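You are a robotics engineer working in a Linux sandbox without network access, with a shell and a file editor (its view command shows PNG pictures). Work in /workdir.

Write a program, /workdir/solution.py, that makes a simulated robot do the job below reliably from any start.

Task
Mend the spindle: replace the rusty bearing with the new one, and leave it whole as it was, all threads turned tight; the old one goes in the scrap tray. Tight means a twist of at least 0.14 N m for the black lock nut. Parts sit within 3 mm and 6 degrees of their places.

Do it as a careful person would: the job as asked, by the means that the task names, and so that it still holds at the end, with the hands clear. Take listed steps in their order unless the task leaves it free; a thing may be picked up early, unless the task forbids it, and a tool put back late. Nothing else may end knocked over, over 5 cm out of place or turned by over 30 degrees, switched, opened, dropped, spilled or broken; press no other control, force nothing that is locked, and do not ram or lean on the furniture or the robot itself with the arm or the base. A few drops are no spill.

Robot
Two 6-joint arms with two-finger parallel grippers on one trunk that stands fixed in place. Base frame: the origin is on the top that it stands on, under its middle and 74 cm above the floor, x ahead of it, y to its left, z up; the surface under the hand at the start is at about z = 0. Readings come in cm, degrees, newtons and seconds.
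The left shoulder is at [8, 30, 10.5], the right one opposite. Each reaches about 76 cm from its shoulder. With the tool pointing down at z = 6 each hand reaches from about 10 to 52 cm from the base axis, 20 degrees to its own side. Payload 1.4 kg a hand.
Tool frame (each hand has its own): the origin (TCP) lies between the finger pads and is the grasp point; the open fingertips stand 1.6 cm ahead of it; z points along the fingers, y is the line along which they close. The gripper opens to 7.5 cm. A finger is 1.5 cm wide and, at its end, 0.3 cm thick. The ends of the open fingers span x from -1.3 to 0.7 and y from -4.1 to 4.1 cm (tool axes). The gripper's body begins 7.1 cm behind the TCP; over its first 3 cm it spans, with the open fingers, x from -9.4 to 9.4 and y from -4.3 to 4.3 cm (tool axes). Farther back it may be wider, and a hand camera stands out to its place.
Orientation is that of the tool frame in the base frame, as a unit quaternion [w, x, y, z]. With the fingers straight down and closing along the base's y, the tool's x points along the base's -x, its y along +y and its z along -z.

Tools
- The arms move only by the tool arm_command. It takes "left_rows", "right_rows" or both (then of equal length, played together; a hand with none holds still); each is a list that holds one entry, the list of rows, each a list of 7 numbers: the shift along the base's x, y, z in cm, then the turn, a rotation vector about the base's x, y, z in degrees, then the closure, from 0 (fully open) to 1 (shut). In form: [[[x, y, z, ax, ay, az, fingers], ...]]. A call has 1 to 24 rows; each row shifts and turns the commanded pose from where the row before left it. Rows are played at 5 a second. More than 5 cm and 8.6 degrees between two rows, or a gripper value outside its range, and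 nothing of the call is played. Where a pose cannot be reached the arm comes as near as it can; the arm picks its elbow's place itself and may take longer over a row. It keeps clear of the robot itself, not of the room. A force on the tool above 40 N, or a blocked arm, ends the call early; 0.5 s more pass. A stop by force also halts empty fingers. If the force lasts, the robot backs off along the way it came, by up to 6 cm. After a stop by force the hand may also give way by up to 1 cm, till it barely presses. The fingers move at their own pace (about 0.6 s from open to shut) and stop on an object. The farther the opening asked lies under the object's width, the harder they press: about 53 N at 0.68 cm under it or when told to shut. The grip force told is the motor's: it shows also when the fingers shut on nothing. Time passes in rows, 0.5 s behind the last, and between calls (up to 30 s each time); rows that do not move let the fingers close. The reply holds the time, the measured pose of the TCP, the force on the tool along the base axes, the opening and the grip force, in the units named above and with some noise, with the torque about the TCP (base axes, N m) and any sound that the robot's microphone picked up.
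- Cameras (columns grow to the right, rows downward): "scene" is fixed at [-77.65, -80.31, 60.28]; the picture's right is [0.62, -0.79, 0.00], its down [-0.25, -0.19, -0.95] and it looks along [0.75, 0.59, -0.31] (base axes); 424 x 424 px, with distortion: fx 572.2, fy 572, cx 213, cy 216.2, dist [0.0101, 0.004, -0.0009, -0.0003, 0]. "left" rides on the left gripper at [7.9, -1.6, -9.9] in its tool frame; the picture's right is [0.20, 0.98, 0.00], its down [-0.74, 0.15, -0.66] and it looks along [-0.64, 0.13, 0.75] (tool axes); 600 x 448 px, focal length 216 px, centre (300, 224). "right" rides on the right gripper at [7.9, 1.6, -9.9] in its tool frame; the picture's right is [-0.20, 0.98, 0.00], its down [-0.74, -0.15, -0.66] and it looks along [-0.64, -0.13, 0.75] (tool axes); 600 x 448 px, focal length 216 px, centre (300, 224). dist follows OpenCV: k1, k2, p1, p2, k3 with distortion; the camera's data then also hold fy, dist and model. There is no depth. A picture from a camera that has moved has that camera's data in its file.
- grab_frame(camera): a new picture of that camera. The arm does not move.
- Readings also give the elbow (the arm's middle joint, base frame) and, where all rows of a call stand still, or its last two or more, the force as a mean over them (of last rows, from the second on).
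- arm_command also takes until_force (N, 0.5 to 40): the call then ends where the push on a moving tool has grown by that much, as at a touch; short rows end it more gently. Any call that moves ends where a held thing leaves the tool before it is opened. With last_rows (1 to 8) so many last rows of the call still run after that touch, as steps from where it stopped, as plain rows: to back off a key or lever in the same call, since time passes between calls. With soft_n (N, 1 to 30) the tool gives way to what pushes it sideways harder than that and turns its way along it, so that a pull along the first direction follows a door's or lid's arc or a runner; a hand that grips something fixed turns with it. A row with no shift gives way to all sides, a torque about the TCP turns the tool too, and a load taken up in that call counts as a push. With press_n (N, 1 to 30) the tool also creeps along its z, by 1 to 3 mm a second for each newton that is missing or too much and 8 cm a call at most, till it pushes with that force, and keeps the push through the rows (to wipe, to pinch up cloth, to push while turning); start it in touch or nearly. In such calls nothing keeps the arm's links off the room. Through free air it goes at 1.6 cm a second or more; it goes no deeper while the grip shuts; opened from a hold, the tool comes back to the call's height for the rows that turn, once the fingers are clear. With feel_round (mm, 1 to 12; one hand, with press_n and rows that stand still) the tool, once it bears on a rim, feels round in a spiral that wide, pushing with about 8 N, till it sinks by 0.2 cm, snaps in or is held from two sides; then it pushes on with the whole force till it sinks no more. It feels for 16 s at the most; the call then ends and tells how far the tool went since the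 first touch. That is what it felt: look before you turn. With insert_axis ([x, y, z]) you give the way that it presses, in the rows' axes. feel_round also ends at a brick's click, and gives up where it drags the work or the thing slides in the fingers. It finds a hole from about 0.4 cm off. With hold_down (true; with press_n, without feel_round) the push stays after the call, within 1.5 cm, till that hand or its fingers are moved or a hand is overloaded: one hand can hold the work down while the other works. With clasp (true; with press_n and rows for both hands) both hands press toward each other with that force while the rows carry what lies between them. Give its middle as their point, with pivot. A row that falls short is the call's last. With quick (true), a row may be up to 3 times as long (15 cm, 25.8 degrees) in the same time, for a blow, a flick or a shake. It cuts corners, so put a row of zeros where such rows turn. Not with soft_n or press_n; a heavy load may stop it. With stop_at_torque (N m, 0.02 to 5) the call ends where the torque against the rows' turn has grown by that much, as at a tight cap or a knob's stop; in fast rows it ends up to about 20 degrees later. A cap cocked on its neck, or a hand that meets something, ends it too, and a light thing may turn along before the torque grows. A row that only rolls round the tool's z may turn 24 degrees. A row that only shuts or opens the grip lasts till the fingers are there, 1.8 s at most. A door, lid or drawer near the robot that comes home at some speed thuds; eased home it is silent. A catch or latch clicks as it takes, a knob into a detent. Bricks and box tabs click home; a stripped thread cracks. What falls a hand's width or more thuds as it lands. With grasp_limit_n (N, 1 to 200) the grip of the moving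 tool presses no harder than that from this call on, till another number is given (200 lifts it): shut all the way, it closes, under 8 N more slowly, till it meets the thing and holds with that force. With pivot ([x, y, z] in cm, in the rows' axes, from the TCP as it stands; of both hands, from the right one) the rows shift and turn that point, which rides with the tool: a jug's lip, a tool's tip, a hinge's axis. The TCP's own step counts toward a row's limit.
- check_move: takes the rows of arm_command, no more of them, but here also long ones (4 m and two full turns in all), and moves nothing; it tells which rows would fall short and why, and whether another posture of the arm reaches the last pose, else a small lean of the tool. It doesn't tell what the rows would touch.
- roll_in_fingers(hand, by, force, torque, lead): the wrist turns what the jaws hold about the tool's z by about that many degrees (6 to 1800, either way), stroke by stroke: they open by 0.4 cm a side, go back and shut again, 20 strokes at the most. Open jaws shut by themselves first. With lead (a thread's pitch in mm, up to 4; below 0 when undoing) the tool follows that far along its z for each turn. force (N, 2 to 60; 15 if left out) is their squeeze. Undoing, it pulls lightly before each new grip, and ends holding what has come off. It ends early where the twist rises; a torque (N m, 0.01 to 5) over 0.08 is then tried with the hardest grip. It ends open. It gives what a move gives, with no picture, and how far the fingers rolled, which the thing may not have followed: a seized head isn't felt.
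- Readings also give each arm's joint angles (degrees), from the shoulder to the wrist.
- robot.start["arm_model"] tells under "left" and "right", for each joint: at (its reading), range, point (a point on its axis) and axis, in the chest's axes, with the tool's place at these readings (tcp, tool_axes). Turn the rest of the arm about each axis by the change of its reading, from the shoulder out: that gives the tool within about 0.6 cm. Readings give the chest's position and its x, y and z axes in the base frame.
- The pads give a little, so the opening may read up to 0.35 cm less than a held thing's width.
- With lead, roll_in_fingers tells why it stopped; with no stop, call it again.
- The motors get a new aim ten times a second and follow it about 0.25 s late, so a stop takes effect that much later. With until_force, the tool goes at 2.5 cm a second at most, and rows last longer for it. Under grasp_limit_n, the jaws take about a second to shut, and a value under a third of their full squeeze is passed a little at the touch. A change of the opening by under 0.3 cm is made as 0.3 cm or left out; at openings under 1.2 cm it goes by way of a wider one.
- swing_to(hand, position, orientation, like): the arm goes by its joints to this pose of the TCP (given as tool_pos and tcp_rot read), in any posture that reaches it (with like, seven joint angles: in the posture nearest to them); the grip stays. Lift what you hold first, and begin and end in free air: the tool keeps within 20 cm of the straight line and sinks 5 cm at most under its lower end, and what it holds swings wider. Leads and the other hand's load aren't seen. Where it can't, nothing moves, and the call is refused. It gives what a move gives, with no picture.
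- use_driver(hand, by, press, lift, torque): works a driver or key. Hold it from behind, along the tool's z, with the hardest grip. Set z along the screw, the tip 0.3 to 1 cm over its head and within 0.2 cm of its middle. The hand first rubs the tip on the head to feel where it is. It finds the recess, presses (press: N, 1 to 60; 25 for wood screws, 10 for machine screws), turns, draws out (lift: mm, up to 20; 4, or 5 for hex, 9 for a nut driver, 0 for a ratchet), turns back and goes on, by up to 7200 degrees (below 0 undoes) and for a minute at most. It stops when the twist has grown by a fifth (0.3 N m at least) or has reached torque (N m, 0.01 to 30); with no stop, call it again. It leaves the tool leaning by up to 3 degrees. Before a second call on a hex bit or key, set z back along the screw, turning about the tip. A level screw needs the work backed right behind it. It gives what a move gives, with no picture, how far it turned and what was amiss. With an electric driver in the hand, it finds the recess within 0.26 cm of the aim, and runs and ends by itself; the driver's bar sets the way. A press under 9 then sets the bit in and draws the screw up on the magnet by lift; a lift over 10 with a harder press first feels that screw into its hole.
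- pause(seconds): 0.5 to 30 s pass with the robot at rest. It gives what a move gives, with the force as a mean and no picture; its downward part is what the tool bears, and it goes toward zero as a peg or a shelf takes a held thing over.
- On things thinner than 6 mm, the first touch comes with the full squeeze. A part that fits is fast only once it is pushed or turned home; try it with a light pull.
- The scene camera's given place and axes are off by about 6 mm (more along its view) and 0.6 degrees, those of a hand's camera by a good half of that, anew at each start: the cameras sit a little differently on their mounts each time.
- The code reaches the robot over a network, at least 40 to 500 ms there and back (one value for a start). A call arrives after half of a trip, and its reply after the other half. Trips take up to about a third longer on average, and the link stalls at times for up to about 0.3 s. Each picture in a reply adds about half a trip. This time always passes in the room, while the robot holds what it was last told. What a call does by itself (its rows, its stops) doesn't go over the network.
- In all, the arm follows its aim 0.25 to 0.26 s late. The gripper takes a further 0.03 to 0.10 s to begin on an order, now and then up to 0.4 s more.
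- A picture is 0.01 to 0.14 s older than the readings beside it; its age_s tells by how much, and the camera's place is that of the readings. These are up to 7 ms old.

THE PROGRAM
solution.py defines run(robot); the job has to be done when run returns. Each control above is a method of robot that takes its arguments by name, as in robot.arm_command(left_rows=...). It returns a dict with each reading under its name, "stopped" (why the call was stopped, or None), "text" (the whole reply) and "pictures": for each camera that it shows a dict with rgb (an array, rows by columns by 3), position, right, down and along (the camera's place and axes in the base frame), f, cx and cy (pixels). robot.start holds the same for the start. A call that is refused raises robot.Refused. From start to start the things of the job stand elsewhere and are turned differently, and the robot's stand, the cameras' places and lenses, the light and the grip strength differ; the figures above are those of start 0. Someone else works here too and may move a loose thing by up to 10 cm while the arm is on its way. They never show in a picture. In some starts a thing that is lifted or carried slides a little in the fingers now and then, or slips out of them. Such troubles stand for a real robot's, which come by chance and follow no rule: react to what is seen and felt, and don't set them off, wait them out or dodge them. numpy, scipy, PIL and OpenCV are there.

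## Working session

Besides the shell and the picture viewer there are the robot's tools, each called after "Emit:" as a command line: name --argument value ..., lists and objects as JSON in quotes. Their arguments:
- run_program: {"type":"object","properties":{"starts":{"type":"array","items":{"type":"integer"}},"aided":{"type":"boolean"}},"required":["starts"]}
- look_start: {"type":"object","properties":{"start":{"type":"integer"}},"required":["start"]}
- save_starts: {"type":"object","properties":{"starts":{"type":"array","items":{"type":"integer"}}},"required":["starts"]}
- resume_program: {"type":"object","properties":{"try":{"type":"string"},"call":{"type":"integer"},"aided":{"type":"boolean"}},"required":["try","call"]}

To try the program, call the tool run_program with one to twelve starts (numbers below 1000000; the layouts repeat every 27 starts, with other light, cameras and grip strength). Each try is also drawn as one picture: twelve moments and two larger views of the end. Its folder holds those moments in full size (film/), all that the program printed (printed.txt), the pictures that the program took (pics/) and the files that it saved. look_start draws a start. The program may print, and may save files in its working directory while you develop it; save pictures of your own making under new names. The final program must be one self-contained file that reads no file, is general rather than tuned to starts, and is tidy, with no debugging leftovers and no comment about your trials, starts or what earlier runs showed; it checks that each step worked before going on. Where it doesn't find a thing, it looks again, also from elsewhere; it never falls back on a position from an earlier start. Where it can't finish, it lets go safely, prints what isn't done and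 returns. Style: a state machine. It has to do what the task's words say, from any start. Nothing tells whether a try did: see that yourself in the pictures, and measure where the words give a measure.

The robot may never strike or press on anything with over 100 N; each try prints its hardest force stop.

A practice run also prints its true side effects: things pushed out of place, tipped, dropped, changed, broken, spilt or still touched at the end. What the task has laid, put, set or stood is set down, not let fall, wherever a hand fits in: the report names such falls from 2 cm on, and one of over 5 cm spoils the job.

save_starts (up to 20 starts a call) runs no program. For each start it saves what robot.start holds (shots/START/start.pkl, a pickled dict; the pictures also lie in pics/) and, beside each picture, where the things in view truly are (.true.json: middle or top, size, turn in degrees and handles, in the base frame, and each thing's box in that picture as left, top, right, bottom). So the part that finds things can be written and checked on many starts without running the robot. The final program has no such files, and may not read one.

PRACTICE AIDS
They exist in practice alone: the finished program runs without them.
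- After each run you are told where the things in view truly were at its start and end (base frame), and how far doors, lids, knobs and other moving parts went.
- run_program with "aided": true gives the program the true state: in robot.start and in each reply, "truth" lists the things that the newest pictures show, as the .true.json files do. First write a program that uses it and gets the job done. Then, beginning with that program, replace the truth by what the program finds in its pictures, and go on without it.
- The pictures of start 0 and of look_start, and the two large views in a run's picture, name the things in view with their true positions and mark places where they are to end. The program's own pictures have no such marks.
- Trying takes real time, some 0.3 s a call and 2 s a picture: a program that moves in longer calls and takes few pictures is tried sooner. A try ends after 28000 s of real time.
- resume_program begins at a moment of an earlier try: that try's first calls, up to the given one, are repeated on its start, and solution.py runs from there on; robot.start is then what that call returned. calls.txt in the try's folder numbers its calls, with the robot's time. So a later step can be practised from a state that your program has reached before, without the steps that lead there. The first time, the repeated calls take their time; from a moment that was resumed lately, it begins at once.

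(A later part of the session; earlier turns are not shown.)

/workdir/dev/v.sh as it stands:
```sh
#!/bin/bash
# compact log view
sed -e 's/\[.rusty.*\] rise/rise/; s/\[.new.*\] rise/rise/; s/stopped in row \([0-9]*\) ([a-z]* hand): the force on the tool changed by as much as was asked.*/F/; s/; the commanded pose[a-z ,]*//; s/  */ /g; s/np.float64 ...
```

```bash
cd /workdir && sed -n 255,272p src/f_job.py; ls runs | tail -5; ls runs/015_start0 runs/015_start0/film; bash dev/v.sh runs/015_start0/log.txt | sed -n 1,140p | cut -c1-190
```

```text
        self.measure_nut()
        return arm

    def nut_grip(self):
        return self.on_shaft(NUT.seat + self.rise * .85 + 1.2)

    def measure_nut(self):
        place = self.height_on_shaft(self.sight_spindle(), NUT, NUT.seat)
        if place is None:
            raise Trouble("the nut was not seen")
        self.rise = place[2] - NUT.seat

    def stroke(self, way, squeeze, step=13., press=0., **options):
        """One stroke on the nut, undoing (1) or doing up (-1). Returns its angle and whether it ran to its end."""
        arm = self.arm
        arm.twist(self.nut_grip(), -way * self.SWEEP)
        arm.settle(arm.facing(self.nut_grip(), 0, -way * self.SWEEP), .2, .3, 2)
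        start, arm.opening = arm.swivel(), 2 * NUT.radius - squeeze
014_start0
014_start1
014_start2
015_start0
015_start12
runs/015_start0:
calls.txt
ck_106.pkl
ck_116.pkl
ck_125.pkl
ck_133.pkl
ck_142.pkl
ck_152.pkl
ck_156.pkl
ck_157.pkl
ck_166.pkl
ck_169.pkl
ck_178.pkl
ck_18.pkl
ck_187.pkl
ck_199.pkl
ck_2.pkl
ck_211.pkl
ck_228.pkl
ck_247.pkl
ck_262.pkl
ck_286.pkl
ck_301.pkl
ck_324.pkl
ck_33.pkl
ck_340.pkl
ck_364.pkl
ck_379.pkl
ck_4.pkl
ck_402.pkl
ck_412.pkl
ck_434.pkl
ck_450.pkl
ck_471.pkl
ck_554.pkl
ck_68.pkl
ck_77.pkl
ck_87.pkl
ck_97.pkl
film
film.png
log.txt
pics
printed.txt
solution.py
views.pkl

runs/015_start0/film:
00_0s.png
01_38s.png
02_75s.png
03_126s.png
04_177s.png
05_245s.png
06_345s.png
07_483s.png
08_671s.png
09_787s.png
10_925s.png
11_1066s.png
 mount left True
 mount right True
== retract call 0 t 0.0 left rise 0.00 load None cpu 1
== find_spindle call 2 t 5.3 left rise 0.00 load None cpu 1
frame keys ['stopped', 'text', 'taken', 'truth', 'pictures']
 spindle 4 True sup 0.84/610 [0.62 4.23 0.04 -0.27 0.52 -0.27] S [14.66 -5.38 0.74]
== calibrate call 4 t 8.5 left rise 0.00 load None cpu 1
 spindle 6 True sup 0.82/840 [-0.05 0.02 -0.02 0.07 -0.08 0.08] S [14.66 -5.45 0.78]
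 spindle 8 True sup 0.80/760 [0.13 -0.18 -0.09 0.27 -0.26 -0.18] S [14.69 -5.44 0.59]
 spindle 10 True sup 0.69/570 [0.18 -0.05 -0.1 -0.03 -0.11 0.31] S [14.8 -5.47 0.68]
 spindle 12 True sup 0.72/763 [-0.08 -0.05 0.02 0.04 0.14 0.08] S [14.68 -5.48 0.42]
 match 14 new bearing [24.74 21.01 -0.05] from [24.28 20.86 0.] rate 0.88 sup 0.84/191 true [24.2 21. 0.] tilt 0
== calibrate call 18 t 31.0 left rise 0.00 load None cpu 2
 spindle 21 True sup 0.73/795 [0.75 -0.68 -0.06 -0.34 -3.76 0.79] S [14.65 -5.44 0.37]
 spindle 23 True sup 0.72/748 [-0.03 0.05 -0.02 -0.2 -0.19 0.11] S [14.57 -5.45 0.24]
 spindle 25 True sup 0.67/654 [-0.18 0.16 -0.08 -0.17 0.09 0.13] S [14.54 -5.41 0.18]
 spindle 27 True sup 0.70/738 [0.11 0. 0.01 0.09 -0.2 0.04] S [14.55 -5.4 0.2]
 tray [21.06 -35.78 0.86] 1 sup 0.98/103 [21.0, -35.0, 1.5]
== unscrew call 33 t 56.4 right rise 0.00 load None cpu 3
 spindle 35 True sup 0.66/664 [-0.01 0.07 0.02 -0.2 -0.06 -0.13] S [14.5 -5.45 0.11]
 settle 36 1 miss [-0.01 -0.11 0.02]
 slide 37 True 15 miss [-0.09 -0.12 0.1] tcp-S [-0.09 -0.12 15.9] lag [0.02 -0.25 -0.41] F [0. -0.1 2.5] w 5.80/0
 spindle 38 True sup 0.68/664 [0.01 0.14 -0.09 0.17 -0.06 -0.1] S [14.49 -5.43 0.1]
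 shaft 38 lock nut [0. 0. 14.6] rate 0.70 true [14. -5. 14.6] tilt 0
 settle 40 1 miss [-0.02 0.11 0.1]
 stroke 220 True rise 0.09 tcp-S [0.08 -0.12 16.06] lag [0.06 -0.37 -0.17] F [0.2 2.4 2.5] w 3.61/42 Tz -0.1
 settle 42 0 miss [0.06 -0.12 -0.09]
 stroke 219 True rise 0.18 tcp-S [-0.18 -0.13 15.93] lag [0.07 -0.31 -0.03] F [-0.6 2.8 2.7] w 3.60/28 Tz -0.1
 settle 44 0 miss [-0.02 -0.05 0.01]
 stroke 220 True rise 0.27 tcp-S [0.03 -0.14 16.1] lag [0.16 -0.35 -0.05] F [0.5 4.9 4.9] w 3.67/30 Tz -0.05
 spindle 46 True sup 0.58/663 [0.14 0.08 -0.11 -0.06 0.06 -0.2] S [14.52 -5.47 0.15]
 shaft 46 lock nut [0. -0.08 14.95] rate 0.52 true [14. -5. 14.8] tilt 0
 settle 47 0 miss [0.13 -0.11 0.02]
 stroke 219 True rise 0.44 tcp-S [-0.13 -0.03 16.26] lag [0.03 -0.41 -0.14] F [-0.1 1.7 2.9] w 3.68/31 Tz -0.11
 settle 50 1 miss [0.03 -0.02 -0.06]
 stroke 220 True rise 0.53 tcp-S [-0.02 -0.08 16.26] lag [0.19 -0.42 0.01] F [-0.7 3.6 3.2] w 3.61/26 Tz -0.04
 settle 52 0 miss [0.03 -0.18 -0.08]
 stroke 219 True rise 0.62 tcp-S [-0.06 -0.08 16.32] lag [-0.05 -0.36 -0.04] F [0.2 3.1 2.] w 3.67/31 Tz -0.07
 spindle 54 True sup 0.59/674 [0.09 0.05 -0.01 -0.03 -0.1 -0.05] S [14.53 -5.48 0.15]
 shaft 54 lock nut [0. 0. 15.1] rate 0.52 true [14. -5. 15.1] tilt 0
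 settle 55 0 miss [0.02 -0.1 -0.]
 stroke 219 True rise 0.59 tcp-S [0.03 -0.02 16.37] lag [-0.14 -0.42 -0.13] F [-0.5 2. 2.1] w 3.70/32 Tz -0.03
 settle 57 0 miss [0.04 -0.13 0.05]
 stroke 220 True rise 0.68 tcp-S [0.06 -0.05 16.41] lag [0.06 -0.43 -0.03] F [-0.8 1.7 0.7] w 3.61/25 Tz -0.07
 settle 59 0 miss [0.08 -0.14 0.]
 stroke 219 True rise 0.77 tcp-S [-0.06 -0.06 16.54] lag [-0.05 -0.39 -0.14] F [0.4 2.5 2.1] w 3.67/30 Tz -0.09
 spindle 61 True sup 0.64/679 [0.08 0.02 -0. -0.01 -0.09 -0.04] S [14.52 -5.49 0.14]
 shaft 61 lock nut [0. 0. 15.4] rate 0.51 true [14. -5. 15.4] tilt 0
 settle 62 0 miss [0.01 -0.09 0.08]
 stroke 220 True rise 0.89 tcp-S [0.13 -0.05 16.75] lag [-0. -0.44 -0.18] F [0.5 3.3 3.3] w 3.70/31 Tz -0.08
 settle 64 0 miss [-0.06 -0.11 0.07]
 stroke 220 True rise 0.90 tcp-S [0.17 -0.05 16.69] lag [-0.03 -0.44 -0.04] F [1.3 5.5 3.7] w 3.62/25 Tz -0.09
 spindle 66 True sup 0.65/682 [0.05 -0.02 0.01 -0.08 -0.01 -0.14] S [14.53 -5.5 0.15]
 shaft 66 lock nut [0. 0. 15.45] rate 0.50 true [14. -5. 15.5] tilt 1
== take_off call 68 t 164.3 right rise 0.85 load None cpu 4
 spindle 71 True sup 0.76/669 [0.03 -0.05 -0.09 0.15 -0.07 -0.1] S [14.53 -5.51 0.14]
 shaft 71 lock nut [0. 0. 15.45] rate 0.63 true [14. -5. 15.5] tilt 0
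 slide 72 True 15 miss [-0.01 -0.03 -0.12] tcp-S [-0.13 0.47 18.82] lag [0.05 0.03 0.2] F [0.6 -4.1 3.] w 5.30/0
 spindle 73 True sup 0.77/648 [0.02 -0.02 -0.05 0.03 -0.23 -0.16] S [14.53 -5.52 0.13]
 settle 73 0 miss [0. -0.05 0.24]
 slide 74 True 12 miss [-0.01 0.06 -0.1] tcp-S [-0.13 0.57 17.14] lag [0.06 -0.03 0.32] F [-0.5 -4.3 2.7] w 5.30/0
 settle 74 0 miss [-0.01 0.06 -0.1]
 grip lock nut dw -0.10 [-0.03 0. 1.23] pitch 25.0
 slide 76 True 14 miss [-0.02 0.23 -0.35] load-S [-0.02 0.25 16.74] lag [0.09 -0.19 0.29] F [-1.8 4.1 -3.6] w 3.66/50
 held 77 True rate 0.63 sup 0.77/91 [0.15 0.04 0.03 0.34] p [-0.17 0.04 1.26] pitch 25.3 load-S [0.05 0.12 16.77] lag [0.09 -0.19 0.29] F [-1.8 4.1 -3.6] w 3.66/50 true [14. -4.8 16.8] tilt 
== park call 77 t 180.6 left rise 0.00 load lock nut cpu 5
 plan (array([27. , 13.5, 0.]), (0.0)) call 78
 held 80 True rate 0.70 sup 0.89/91 [0.05 -0. -0.03 -0.36] p [-0.2 0.04 1.32] pitch 25.0 load [26.81 13.59 7.72] lag [0.2 -0.14 -0.12] F [0.5 0. 2.3] w 3.66/50 true [26.1 13.9 8.] tilt 1
 slide 81 True 15 miss [-0.25 0.17 -0.21] load [26.73 13.69 1.28] lag [0.16 -0.09 -0.19] F [0. -0.4 1.6] w 3.66/51
 settle 82 1 miss [-0.04 0. -0.11]
 slide 83 False 9 miss [-0.12 0.05 0.47] load [26.87 13.55 -0.03] lag [0. 0. 0.] F [0.2 0.5 0.5] w 3.66/50
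 release load [26.87 13.55 -0.03] lag [0. 0. 0.] F [0.2 0.5 0.5] w 3.66/50 lag6 0.0 Tz -0.01
 match 87 lock nut [26.57 13.74 -0.09] from [26.87 13.55 -0.03] rate 0.75 sup 0.75/96 true [26.3 13.9 0.] tilt 0
== take_off call 87 t 198.7 left rise 0.00 load None cpu 6
 spindle 89 True sup 0.80/633 [0.03 -0.03 -0.08 0.12 -0.09 -0.1] S [14.53 -5.52 0.13]
 shaft 89 thrust collar [0. 0. 13.6] rate 0.68 true [14. -5. 13.7] tilt 0
 slide 90 True 15 miss [0.09 0.06 -0.14] tcp-S [-0.03 0.56 16.6] lag [0.13 -0.16 -0.41] F [-0.1 -0.6 1.9] w 4.66/0
 spindle 91 True sup 0.82/627 [0. -0.04 -0.05 -0.04 -0. -0.09] S [14.53 -5.53 0.13]
 settle 91 0 miss [0.08 0.01 0.22]
 slide 92 True 12 miss [-0.14 0.1 -0.29] tcp-S [-0.26 0.61 15.14] lag [-0.02 -0.09 0.36] F [0.2 -2.5 0.9] w 4.66/0
 settle 94 2 miss [-0.02 0.13 -0.02]
 grip thrust collar dw -0.21 [0.25 0. 1.93] pitch 25.7
 slide 96 True 14 miss [0.04 0.16 -0.08] load-S [0.04 0.17 17.01] lag [0.16 -0.09 0.03] F [0. 3.3 -3.7] w 2.99/50
 held 97 True rate 0.68 sup 0.72/72 [0.16 0.02 0.29 -2.37] p [-0.01 0.02 1.73] pitch 23.3 load-S [0.09 0.01 17.31] lag [0.16 -0.09 0.03] F [0. 3.3 -3.7] w 2.99/50 true [14. -4.8 17.3] tilt 1
== park call 97 t 215.0 left rise 0.00 load thrust collar cpu 6
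 plan (array([24.5, 6. , 0.]), (0.0)) call 98
 held 100 True rate 0.80 sup 0.85/72 [-0.19 0.03 0.13 -0.07] p [0.1 0.04 1.53] pitch 23.2 load [24.51 6.38 8.07] lag [0.12 -0.01 -0.34] F [0.1 -0.9 1.] w 2.99/50 true [23.9 6.7 8.2] tilt 2
 slide 101 True 15 miss [-0.11 0.07 -0.03] load [24.39 6.08 1.47] lag [-0.12 -0.12 -0.32] F [-1.4 0.1 3.] w 2.99/50
 settle 101 0 miss [-0.11 0.07 0.27]
 slide 102 True 9 miss [0.17 -0.18 0.4] load [24.69 5.8 -0.09] lag [-0.23 0.14 -0.71] F [-0.4 0.1 3.7] w 2.99/49
 release load [24.69 5.8 -0.09] lag [-0.23 0.14 -0.71] F [-0.4 0.1 3.7] w 2.99/49 lag6 0.6 Tz 0.0
 match 106 thrust collar [24.63 5.86 -0.06] from [24.69 5.8 -0.09] rate 0.85 sup 0.82/88 true [24.3 6.1 0.] tilt 0
== take_off call 106 t 232.1 left rise 0.00 load None cpu 7
 spindle 108 True sup 0.77/614 [0.05 -0.03 -0.05 0.18 -0.22 0.15] S [14.54 -5.53 0.12]
 shaft 108 toothed pulley [0. 0.08 12.15] rate 0.81 true [14. -5. 12.1] tilt 0
 slide 109 True 15 miss [-0.08 0.12 -0.12] tcp-S [-0.21 0.63 16.12] lag [0.06 -0.14 0.19] F [0.4 -1.4 1.2] w 6.10/0
 spindle 110 True sup 0.73/622 [0.07 -0.02 -0.04 -0.04 -0.02 -0.01] S [14.54 -5.53 0.11]
 settle 110 0 miss [-0.02 0.1 0.25]
 slide 111 True 12 miss [0.01 -0. -0.32] tcp-S [-0.11 0.51 13.81] lag [0.04 -0.13 0.53] F [1.3 -3.9 2.8] w 6.10/0
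 settle 113 2 miss [-0.08 0.09 -0.05]
 grip toothed pulley dw -0.22 [-0.07 0. 1.36] pitch 24.7
 slide 115 True 14 miss [0.08 0.2 -0.46] load-S [0.08 0.23 16.63] lag [0.13 -0.12 0.41] F [-2. 4.4 -3.6] w 4.38/47
 held 116 True rate 0.78 sup 0.77/96 [0.05 0. 0.05 -1.86] p [-0.14 0. 1.33] pitch 22.9 load-S [0.1 0.15 16.68] lag [0.13 -0.12 0.41] F [-2. 4.4 -3.6] w 4.38/47 true [14. -4.8 16.7] tilt 1
== park call 116 t 249.4 left rise 0.00 load toothed pulley cpu 8
 plan (array([32.5, 19. , 0.]), (0.0)) call 117
 held 119 True rate 0.80 sup 0.74/97 [-0.16 -0.01 -0.47 -3.68] p [0.2 -0.01 1.71] pitch 19.2 load [32.32 19.28 7.22] lag [0.1 -0.12 -0.09] F [-1.2 0.3 1.] w 4.34/45 true [31.8 19.4 7.4] tilt
 slide 120 True 15 miss [-0.27 0.07 -0.52] load [32.2 19.08 0.97] lag [0.09 -0.24 0.11] F [-1.5 0.4 1.] w 4.34/45
 settle 120 0 miss [-0.27 0.07 -0.22]
 slide 121 False 9 miss [-0.01 0.01 0.37] load [32.49 19.01 -0.14] lag [0. 0. 0.] F [-0.5 0.2 1.] w 4.34/46
 release load [32.49 19.01 -0.14] lag [0. 0. 0.] F [-0.5 0.2 1.] w 4.34/46 lag6 0.0 Tz -0.01
 match 125 toothed pulley [32.47 19.04 -0.15] from [32.49 19.01 -0.14] rate 0.92 sup 0.83/112 true [32.2 19.1 0.] tilt 0
== take_off call 125 t 267.1 left rise 0.00 load None cpu 8
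 spindle 127 True sup 0.75/568 [0.04 -0. 0.01 0.07 -0.01 0.01] S [14.54 -5.53 0.11]
 shaft 127 flinger ring [0. 0. 11.2] rate 0.74 true [14. -5. 11.25] tilt 0
 slide 128 True 15 miss [0.04 0.03 -0.25] tcp-S [-0.09 0.54 14.09] lag [0.12 -0. 0.3] F [-1. -4. 1.] w 6.55/0
 spindle 129 True sup 0.78/588 [0.02 -0.02 -0.06 0.07 -0.11 -0.04] S [14.54 -5.53 0.11]
 settle 129 0 miss [0.06 0.02 0.09]
 slide 130 True 12 miss [0.04 0.12 0.] tcp-S [-0.08 0.63 12.94] lag [0.06 -0.04 0.19] F [0.7 -3.5 2.2] w 6.55/0
 settle 130 0 miss [0.04 0.12 0.]
 grip flinger ring dw -0.28 [0.03 0. 1.39] pitch 25.0
 slide 132 True 14 miss [0.15 0.16 -0.16] load-S [0.15 0.17 16.94] lag [0.15 -0.06 0.1] F [-1.4 4.3 -4.5] w 4.72/52
 held 133 True rate 0.73 sup 0.79/97 [0.01 0.01 0.05 -1.51] p [-0. 0.01 1.35] pitch 23.5 load-S [0.16 0.15 16.99] lag [0.15 -0.06 0.1] F [-1.4 4.3 -4.5] w 4.72/52 true [14.1 -4.9 16.95] tilt
== park call 133 t 283.6 left rise 0.00 load flinger ring cpu 9
 plan (array([32.5, 8.5, 0.]), (0.0)) call 134
 held 136 True rate 0.77 sup 0.77/97 [-0.01 0. 0. 0.09] p [0.01 0.01 1.34] pitch 23.5 load [32.58 8.68 8.07] lag [0.08 0.05 -0.51] F [0.2 -1.1 2.8] w 4.72/52 true [32. 8.9 8.35] tilt 0
 slide 137 True 15 miss [-0.02 0.17 -0.14] load [32.48 8.68 1.36] lag [-0.07 -0.04 -0.42] F [-1.2 -0.9 2.] w 4.72/53
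 settle 137 0 miss [-0.02 0.17 0.16]
 slide 138 True 9 miss [-0.04 -0.01 0.39] load [32.46 8.49 -0.11] lag [-0.3 -0.14 -0.89] F [0. -0.1 7.7] w 4.72/53
 release load [32.46 8.49 -0.11] lag [-0.3 -0.14 -0.89] F [0. -0.1 7.7] w 4.72/53 lag6 0.2 Tz 0.04
 match 142 flinger ring [32.39 8.52 -0.13] from [32.46 8.49 -0.11] rate 0.83 sup 0.82/116 true [32.1 8.8 0.05] tilt 0
== take_off call 142 t 301.5 left rise 0.00 load None cpu 10
 spindle 144 True sup 0.73/547 [-0.01 -0.01 0.04 0.09 -0.1 0.08] S [14.54 -5.53 0.11]
 shaft 144 red bearing [0. 0. 9.95] rate 0.79 true [14. -5. 10.] tilt 0
 slide 145 True 15 miss [-0.02 -0.14 -0.22] tcp-S [-0.15 0.37 13.27] lag [0.3 0.2 0.25] F [-0.2 -2.8 1.7] w 5.72/0
 spindle 146 True sup 0.72/564 [0.01 -0.04 -0.06 0. -0.01 -0.08] S [14.54 -5.53 0.11]
 settle 146 0 miss [-0.02 -0.18 0.12]
 slide 147 True 12 miss [0.09 -0.14 -0.18] tcp-S [-0.03 0.37 11.6] lag [-0.02 0.14 -0.3] F [-0.5 -1.2 2.1] w 5.72/0
 settle 149 2 miss [0.06 -0.09 -0.11]
 grip red bearing dw -0.20 [0.06 0. 1.19] pitch 25.2
 slide 151 True 14 miss [0.12 0.04 -0.49] load-S [0.12 0.04 16.61] lag [0.26 0.08 0.43] F [-2. 3.9 -4.3] w 4.00/46
```

```bash
cd /workdir && bash dev/v.sh runs/015_start0/log.txt | awk '/== put_on/{c++} c>=1' | cut -c1-175 | sed -n '1,34p'; echo ...; bash dev/v.sh runs/015_start0/log.txt | tail -78 | cut -c1-175; grep -n "STOP" runs/015_start*/log.txt | cut -d' ' -f9- | sed 's/row [0-9]*/row N/' | sort | uniq -c
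```

```text
== put_on call 228 t 452.8 left [] rise 0.00 load new bearing cpu 16
 spindle 230 True sup 0.82/487 [0.02 -0.01 -0.01 0.08 -0.15 0.14] S [14.55 -5.54 0.1]
 held 230 True rate 0.77 sup 0.78/175 [-0.01 0. -0.01 -0.5] p [0.08 0.01 1.67] pitch 25.0 load-S [-0.21 0.58 16.67] lag [0.01 -0.21 -0.07] F [-0.4 3.9 -4.6] w 4.49/46 true [13
 settle 234 4 miss [-0. 0.03 0.02]
 spindle 235 True sup 0.78/465 [-0.05 -0.02 -0.04 0.12 0. -0.23] S [14.55 -5.54 0.11]
 held 235 True rate 0.78 sup 0.74/175 [0.02 0. -0.01 -0.15] p [0.07 0.01 1.69] pitch 24.8 load-S [-0.09 -0. 16.49] lag [0.18 0.23 0.65] F [-0.6 -0.9 -2.6] w 4.48/46 true [13.9
 settle 237 2 miss [-0.05 -0.01 -0.03]
 slide 238 False 7 miss [-0.09 -0.02 1.62] load-S [-0.09 -0.02 16.02] lag [0. 0. 0.] F [0.8 -2.4 0.2] w 4.48/46
 feel 0.25 load-S [0.11 -0.11 15.54] lag [0.16 -0.34 0.11] F [-2.3 3.7 -2.9] w 4.48/46
 slide 240 False 7 miss [0.02 0.08 0.98] load-S [0.02 0.07 14.92] lag [0. 0. 0.] F [-0.4 0.9 -1.1] w 4.48/46
 slide 241 False 9 miss [-0.09 0.09 7.12] load-S [-0.11 0.08 14.02] lag [0. 0. 0.] F [-0.8 0.8 -1.8] w 4.48/46
 feel 0.20 load-S [0.01 0.06 13.34] lag [0.4 -0.44 0.29] F [-2.1 4.3 -4.8] w 4.48/46
 slide 243 True 12 miss [-0.06 0.11 0.37] load-S [-0.05 0.1 7.27] lag [0.28 -0.04 -0.85] F [-0.9 -1.9 6.5] w 4.48/46
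 release load-S [-0.05 0.1 7.27] lag [0.28 -0.04 -0.85] F [-0.9 -1.9 6.5] w 4.48/46 lag6 0.2 Tz -0.03
 spindle 247 True sup 0.73/436 [-0.04 -0.01 0.04 -0.01 0.08 -0.05] S [14.55 -5.53 0.11]
 shaft 247 new bearing [0. 0. 7.15] rate 0.80 true [14. -5. 7.2] tilt 0
== pick call 247 t 492.8 left rise 0.00 load None cpu 17
 plan (25, (0.0)) call 248
 match 250 spacer sleeve [31.01 26.56 -0.21] from [30.95 26.48 -0.15] rate 0.82 sup 0.88/89 true [30.6 26.5 0.] tilt 0
 match 252 spacer sleeve [31.01 26.49 -0.2] from [31.01 26.56 -0.21] rate 0.78 sup 0.79/89 true [30.6 26.5 0.] tilt 0
 settle 254 2 miss [0.08 0.09 -0.38]
 slide 255 True 12 miss [0.3 -0.04 -0.15] tcp [30.8 26.52 1.6] lag [-0.45 0. -0.23] F [-1.1 0.9 3.4] w 4.78/0
 settle 259 4 miss [-0.07 -0.06 -0.12]
 grip spacer sleeve dw -0.17 [-0.06 0. 1.26] pitch 25.2
 held 262 True rate 0.65 sup 0.68/71 [0.02 -0.02 0.04 -1.01] p [-0.09 -0.02 1.23] pitch 24.2 load [31.17 26.36 2.5] lag [-0.05 -0.05 0.8] F [0.4 0. -3.] w 2.83/50 true [30.7 2
== put_on call 262 t 514.6 left rise 0.00 load spacer sleeve cpu 18
 spindle 264 True sup 0.75/448 [0.05 0.02 0.02 0.08 -0.06 0.1] S [14.55 -5.53 0.11]
 held 264 True rate 0.71 sup 0.76/70 [-0.07 0.01 0.02 0.41] p [-0.03 -0.01 1.19] pitch 24.6 load-S [0.31 0.49 17.1] lag [-0.04 -0.21 -0.08] F [0.6 -1.1 1.] w 2.83/50 true [14.
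 settle 269 5 miss [0.07 -0. 0.09]
 spindle 270 True sup 0.74/438 [-0.04 -0.03 0.01 0.01 -0.04 -0.11] S [14.55 -5.53 0.11]
 held 270 True rate 0.73 sup 0.76/70 [-0. 0. 0. 0.09] p [-0.03 -0.01 1.19] pitch 24.7 load-S [0.03 -0.04 16.65] lag [-0.15 0.09 0.09] F [-0.3 2.5 -2.7] w 2.83/50 true [14.1 -5
 settle 275 5 miss [0.01 -0.05 -0.28]
 slide 276 False 7 miss [0.02 -0.09 1.29] load-S [0.02 -0.09 15.66] lag [0. 0. 0.] F [0.7 -0.4 -0.3] w 2.83/50
 feel 0.25 load-S [0.04 0.02 15.05] lag [0.23 -0.45 0.22] F [-0.6 1.8 -1.9] w 2.83/50
...
 match 439 lock nut [26.67 13.8 -0.15] from [26.72 13.81 -0.16] rate 0.77 sup 0.66/95 true [26.3 13.9 0.] tilt 0
 settle 442 3 miss [0.2 -0.07 -0.07]
 slide 443 True 12 miss [0.35 -0.35 0.] tcp [26.61 13.77 1.64] lag [-0.44 0.47 -0.38] F [0.3 1. 8.2] w 5.58/0
 settle 447 4 miss [0.31 -0.22 0.03]
 grip lock nut dw -0.10 [0.39 -0. 1.15] pitch 25.8
 held 450 True rate 0.70 sup 0.76/88 [0.2 0.02 -0.08 1.19] p [0.24 0.02 1.3] pitch 27.0 load [26.95 13.57 2.37] lag [-0.03 0.04 1.05] F [0.5 -0.5 -3.8] w 3.66/51 true [26.3 13
== put_on call 450 t 828.2 left rise 0.00 load lock nut cpu 25
 spindle 452 True sup 0.80/574 [0.06 0.03 -0.08 0.08 -0.13 0.04] S [14.55 -5.53 0.11]
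 held 452 True rate 0.66 sup 0.76/90 [0.08 0.02 -0.04 -0.35] p [0.19 0.04 1.38] pitch 26.6 load-S [0.27 0.39 16.34] lag [-0.16 -0.36 0.62] F [-1. 3.9 -2.9] w 3.64/51 true [14.
 settle 457 5 miss [-0.03 -0.08 -0.35]
 spindle 458 True sup 0.83/567 [0.02 0.01 -0.06 -0.02 0.03 -0.04] S [14.55 -5.53 0.11]
 held 458 True rate 0.65 sup 0.74/90 [0.03 0.01 -0.02 -0.23] p [0.17 0.05 1.41] pitch 26.4 load-S [-0.01 -0.1 16.13] lag [-0.09 0.28 1.33] F [0.8 0.2 -3.4] w 3.64/51 true [13.
 settle 463 5 miss [0.09 -0.4 0.06]
 slide 464 False 7 miss [0.14 -0.49 0.97] load-S [0.15 -0.52 16.18] lag [0. 0. 0.] F [1. -2.3 -0.3] w 3.64/51
 feel 0.25 load-S [0.02 -0.06 15.75] lag [0.01 0.04 -0.06] F [-1.7 3.8 -4.6] w 3.64/51
 slide 466 False 7 miss [0.06 -0.13 0.49] load-S [0.08 -0.15 15.69] lag [0. 0. 0.] F [-0.6 2.2 -2.2] w 3.64/51
 slide 467 True 9 miss [0.11 -0.19 0.18] load-S [0.11 -0.18 15.37] lag [-0.07 0.08 -0.66] F [-0.8 1.7 0.9] w 3.65/50
 release load-S [0.11 -0.18 15.37] lag [-0.07 0.08 -0.66] F [-0.8 1.7 0.9] w 3.65/50 lag6 0.1 Tz 0.01
 spindle 471 True sup 0.73/658 [-0.05 0.01 0.05 -0.05 -0.1 -0.18] S [14.55 -5.53 0.11]
 shaft 471 lock nut [0. 0. 15.45] rate 0.62 true [14. -5. 15.5] tilt 0
== screw call 471 t 861.4 left rise 0.90 load None cpu 26
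 spindle 474 True sup 0.69/680 [-0.08 -0.01 0.03 -0.04 -0.07 -0.06] S [14.54 -5.54 0.09]
 settle 474 0 miss [0.2 -0.14 0.44]
 slide 475 True 15 miss [0.24 0.47 0.31] tcp-S [0.24 0.47 16.88] lag [-0.18 -0.33 -0.15] F [-0.3 -4.1 -2.5] w 5.62/0
 spindle 476 True sup 0.69/674 [0. 0.07 -0.05 0.18 -0.12 -0.11] S [14.53 -5.53 0.08]
 shaft 476 lock nut [0. 0. 15.5] rate 0.71 true [14. -5. 15.5] tilt 0
 settle 479 2 miss [0.24 0.26 0.09]
 stroke 220 True rise 0.81 tcp-S [-0.19 -0.08 16.41] lag [0.13 -0.41 -0.34] F [0.4 2.4 3.9] w 3.61/27 Tz 0.1
 settle 483 2 miss [0.25 0.33 0.08]
 stroke 219 True rise 0.72 tcp-S [-0.27 0.01 16.32] lag [0.44 -0.08 -0.31] F [0.3 1. 3.] w 3.60/26 Tz 0.06
 settle 487 2 miss [0.2 0.33 0.09]
 stroke 219 True rise 0.63 tcp-S [-0.2 -0.04 16.25] lag [0.37 -0.03 -0.32] F [0.8 1.7 1.8] w 3.60/29 Tz 0.05
 release tcp-S [-0.2 -0.04 16.25] lag [0.37 -0.03 -0.32] F [0.8 1.7 1.8] w 3.60/29 lag6 1.0 Tz 0.05
 spindle 491 True sup 0.71/722 [-0.1 0.22 0.04 0.27 0.02 0.23] S [14.49 -5.56 0.01]
 shaft 491 lock nut [0. -0.08 15.15] rate 0.68 true [14. -5. 15.2] tilt 0
 settle 494 2 miss [0.48 0.18 -0.31]
 stroke 220 True rise 0.46 tcp-S [-0.32 0.21 15.8] lag [0.25 -0.71 0.26] F [0. 3.1 -0.6] w 3.70/31 Tz 0.06
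 settle 498 2 miss [0.5 0.21 -0.25]
 stroke 221 True rise 0.37 tcp-S [-0.33 0.13 15.75] lag [0.27 -0.63 0.24] F [0.8 3.4 -0.6] w 3.60/28 Tz 0.1
 settle 502 2 miss [0.55 0.11 -0.23]
 stroke 221 True rise 0.27 tcp-S [-0.48 0.24 15.73] lag [0.42 -0.74 0.18] F [0.5 4.6 1.3] w 3.61/25 Tz 0.06
 release tcp-S [-0.48 0.24 15.73] lag [0.42 -0.74 0.18] F [0.5 4.6 1.3] w 3.61/25 lag6 0.3 Tz 0.06
 spindle 506 True sup 0.70/704 [-0.1 0.23 -0.04 0.16 0.03 0.21] S [14.46 -5.59 -0.05]
 shaft 506 lock nut [0. -0.08 14.9] rate 0.70 true [14. -5. 15.] tilt 0
 settle 509 2 miss [0.8 -0.33 -0.31]
 stroke 222 True rise 0.21 tcp-S [-0.56 0.4 15.69] lag [0.5 -0.91 0.17] F [-0.4 4.2 -0.3] w 3.60/26 Tz 0.07
 settle 513 2 miss [0.93 -0.24 -0.29]
 stroke 222 True rise 0.11 tcp-S [-0.69 0.46 15.66] lag [0.63 -0.96 0.12] F [-1.7 4. 0.] w 3.64/30 Tz 0.08
 settle 517 2 miss [0.82 -0.27 -0.24]
 stroke 222 True rise 0.02 tcp-S [-0.54 0.29 15.67] lag [0.48 -0.78 0.05] F [-1.5 4.1 0.4] w 3.60/28 Tz 0.09
 release tcp-S [-0.54 0.29 15.67] lag [0.48 -0.78 0.05] F [-1.5 4.1 0.4] w 3.60/28 lag6 -0.1 Tz 0.09
 spindle 522 True sup 0.69/699 [-0.08 0.22 -0.08 0.31 -0.03 0.12] S [14.44 -5.61 -0.08]
 shaft 522 lock nut [0. 0. 14.7] rate 0.62 true [14. -5. 14.8] tilt 0
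 settle 525 2 miss [1.39 -0.76 -0.27]
 stroke 224 True rise 0.01 tcp-S [-1.04 0.7 15.74] lag [0.96 -1.24 -0.01] F [-5.6 4.8 -1.2] w 3.59/26 Tz 0.03
 release tcp-S [-1.04 0.7 15.74] lag [0.96 -1.24 -0.01] F [-5.6 4.8 -1.2] w 3.59/26 lag6 -0.1 Tz 0.03
 spindle 530 True sup 0.66/655 [-0.07 0.18 -0.02 0.23 0.09 0.14] S [14.43 -5.62 -0.11]
 shaft 530 lock nut [0. 0. 14.65] rate 0.62 true [14. -5. 14.7] tilt 0
 STOP 531 None ['right hand out of reach, approached as far as the arm can: row 11 (row 11: joint 4 at its end (1 is at the shoulder); short by 0.3 cm and 4.0 degrees)']
 settle 533 2 miss [-0.27 -0.36 -0.13]
 stroke 220 True rise 0.00 tcp-S [0.03 -0.34 15.65] lag [-0.12 -0.21 0.02] F [4.8 4.7 2.9] w 3.72/33 Tz 0.13
 release tcp-S [0.03 -0.34 15.65] lag [-0.12 -0.21 0.02] F [4.8 4.7 2.9] w 3.72/33 lag6 -1.1 Tz 0.13
 spindle 538 True sup 0.68/657 [0.13 0.15 0.05 0.13 -0.03 -0.21] S [14.42 -5.62 -0.14]
 shaft 538 lock nut [0. 0. 14.55] rate 0.69 true [14. -5. 14.6] tilt 0
 settle 541 2 miss [-0.29 -0.77 -0.01]
 STOP 542 stopped in row 20 (right hand): the torque grew by the amount asked[]
 stroke 142 False rise 0.00 tcp-S [0.11 0.11 15.69] lag [0. 0. 0.] F [-0.4 -1. -0.2] w 3.59/25 Tz -0.2
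 release tcp-S [0.11 0.11 15.69] lag [0. 0. 0.] F [-0.4 -1. -0.2] w 3.59/25 lag6 0.0 Tz -0.2
 spindle 545 True sup 0.63/679 [-0.04 -0.06 0.05 -0.09 0.07 0.04] S [14.41 -5.63 -0.14]
 shaft 545 lock nut [0. 0. 14.6] rate 0.73 true [14. -5. 14.6] tilt 0
== tighten call 545 t 1048.9 right rise 0.00 load None cpu 27
 settle 546 0 miss [0.01 -0.06 -0.05]
 release tcp-S [0.07 -0.21 15.72] lag [-0.07 0.21 0.08] F [-0.1 -1.6 0.6] w 3.66/52 lag6 3.0 Tz 0.32
 spindle 552 True sup 0.66/697 [0.1 -0.02 -0.03 -0.01 0.07 -0.08] S [14.42 -5.65 -0.13]
 shaft 552 lock nut [-0.08 0. 14.55] rate 0.73 true [14. -5. 14.6] tilt 0
== finish call 554 t 1062.5 right rise 0.00 load None cpu 28
!!! The spindle is mended and the rusty bearing is in the scrap tray.
END call 555 t 1066.3 pics 111 cpu 28
      1 None ['right hand out of reach, approached as far as the arm can: row N (row 11: joint 4 at its end (1 is at the shoulder); short by 0.3 cm and 4.0 degrees)']
     42 stopped in row N (left hand): the force on the tool changed by as much as was asked; the commanded pose now lies on the row's line, as far along as the tool got []
      1 stopped in row N (left hand): the held thing left the tool; the commanded pose is now the measured one ['heard: thud']
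      1 stopped in row N (left hand): the held thing left the tool; the commanded pose is now the measured one []
      1 stopped in row N (left hand): the torque grew by the amount asked; the commanded pose is now the measured one []
      1 stopped in row N (right hand): the torque grew by the amount asked; the commanded pose is now the measured one []
```

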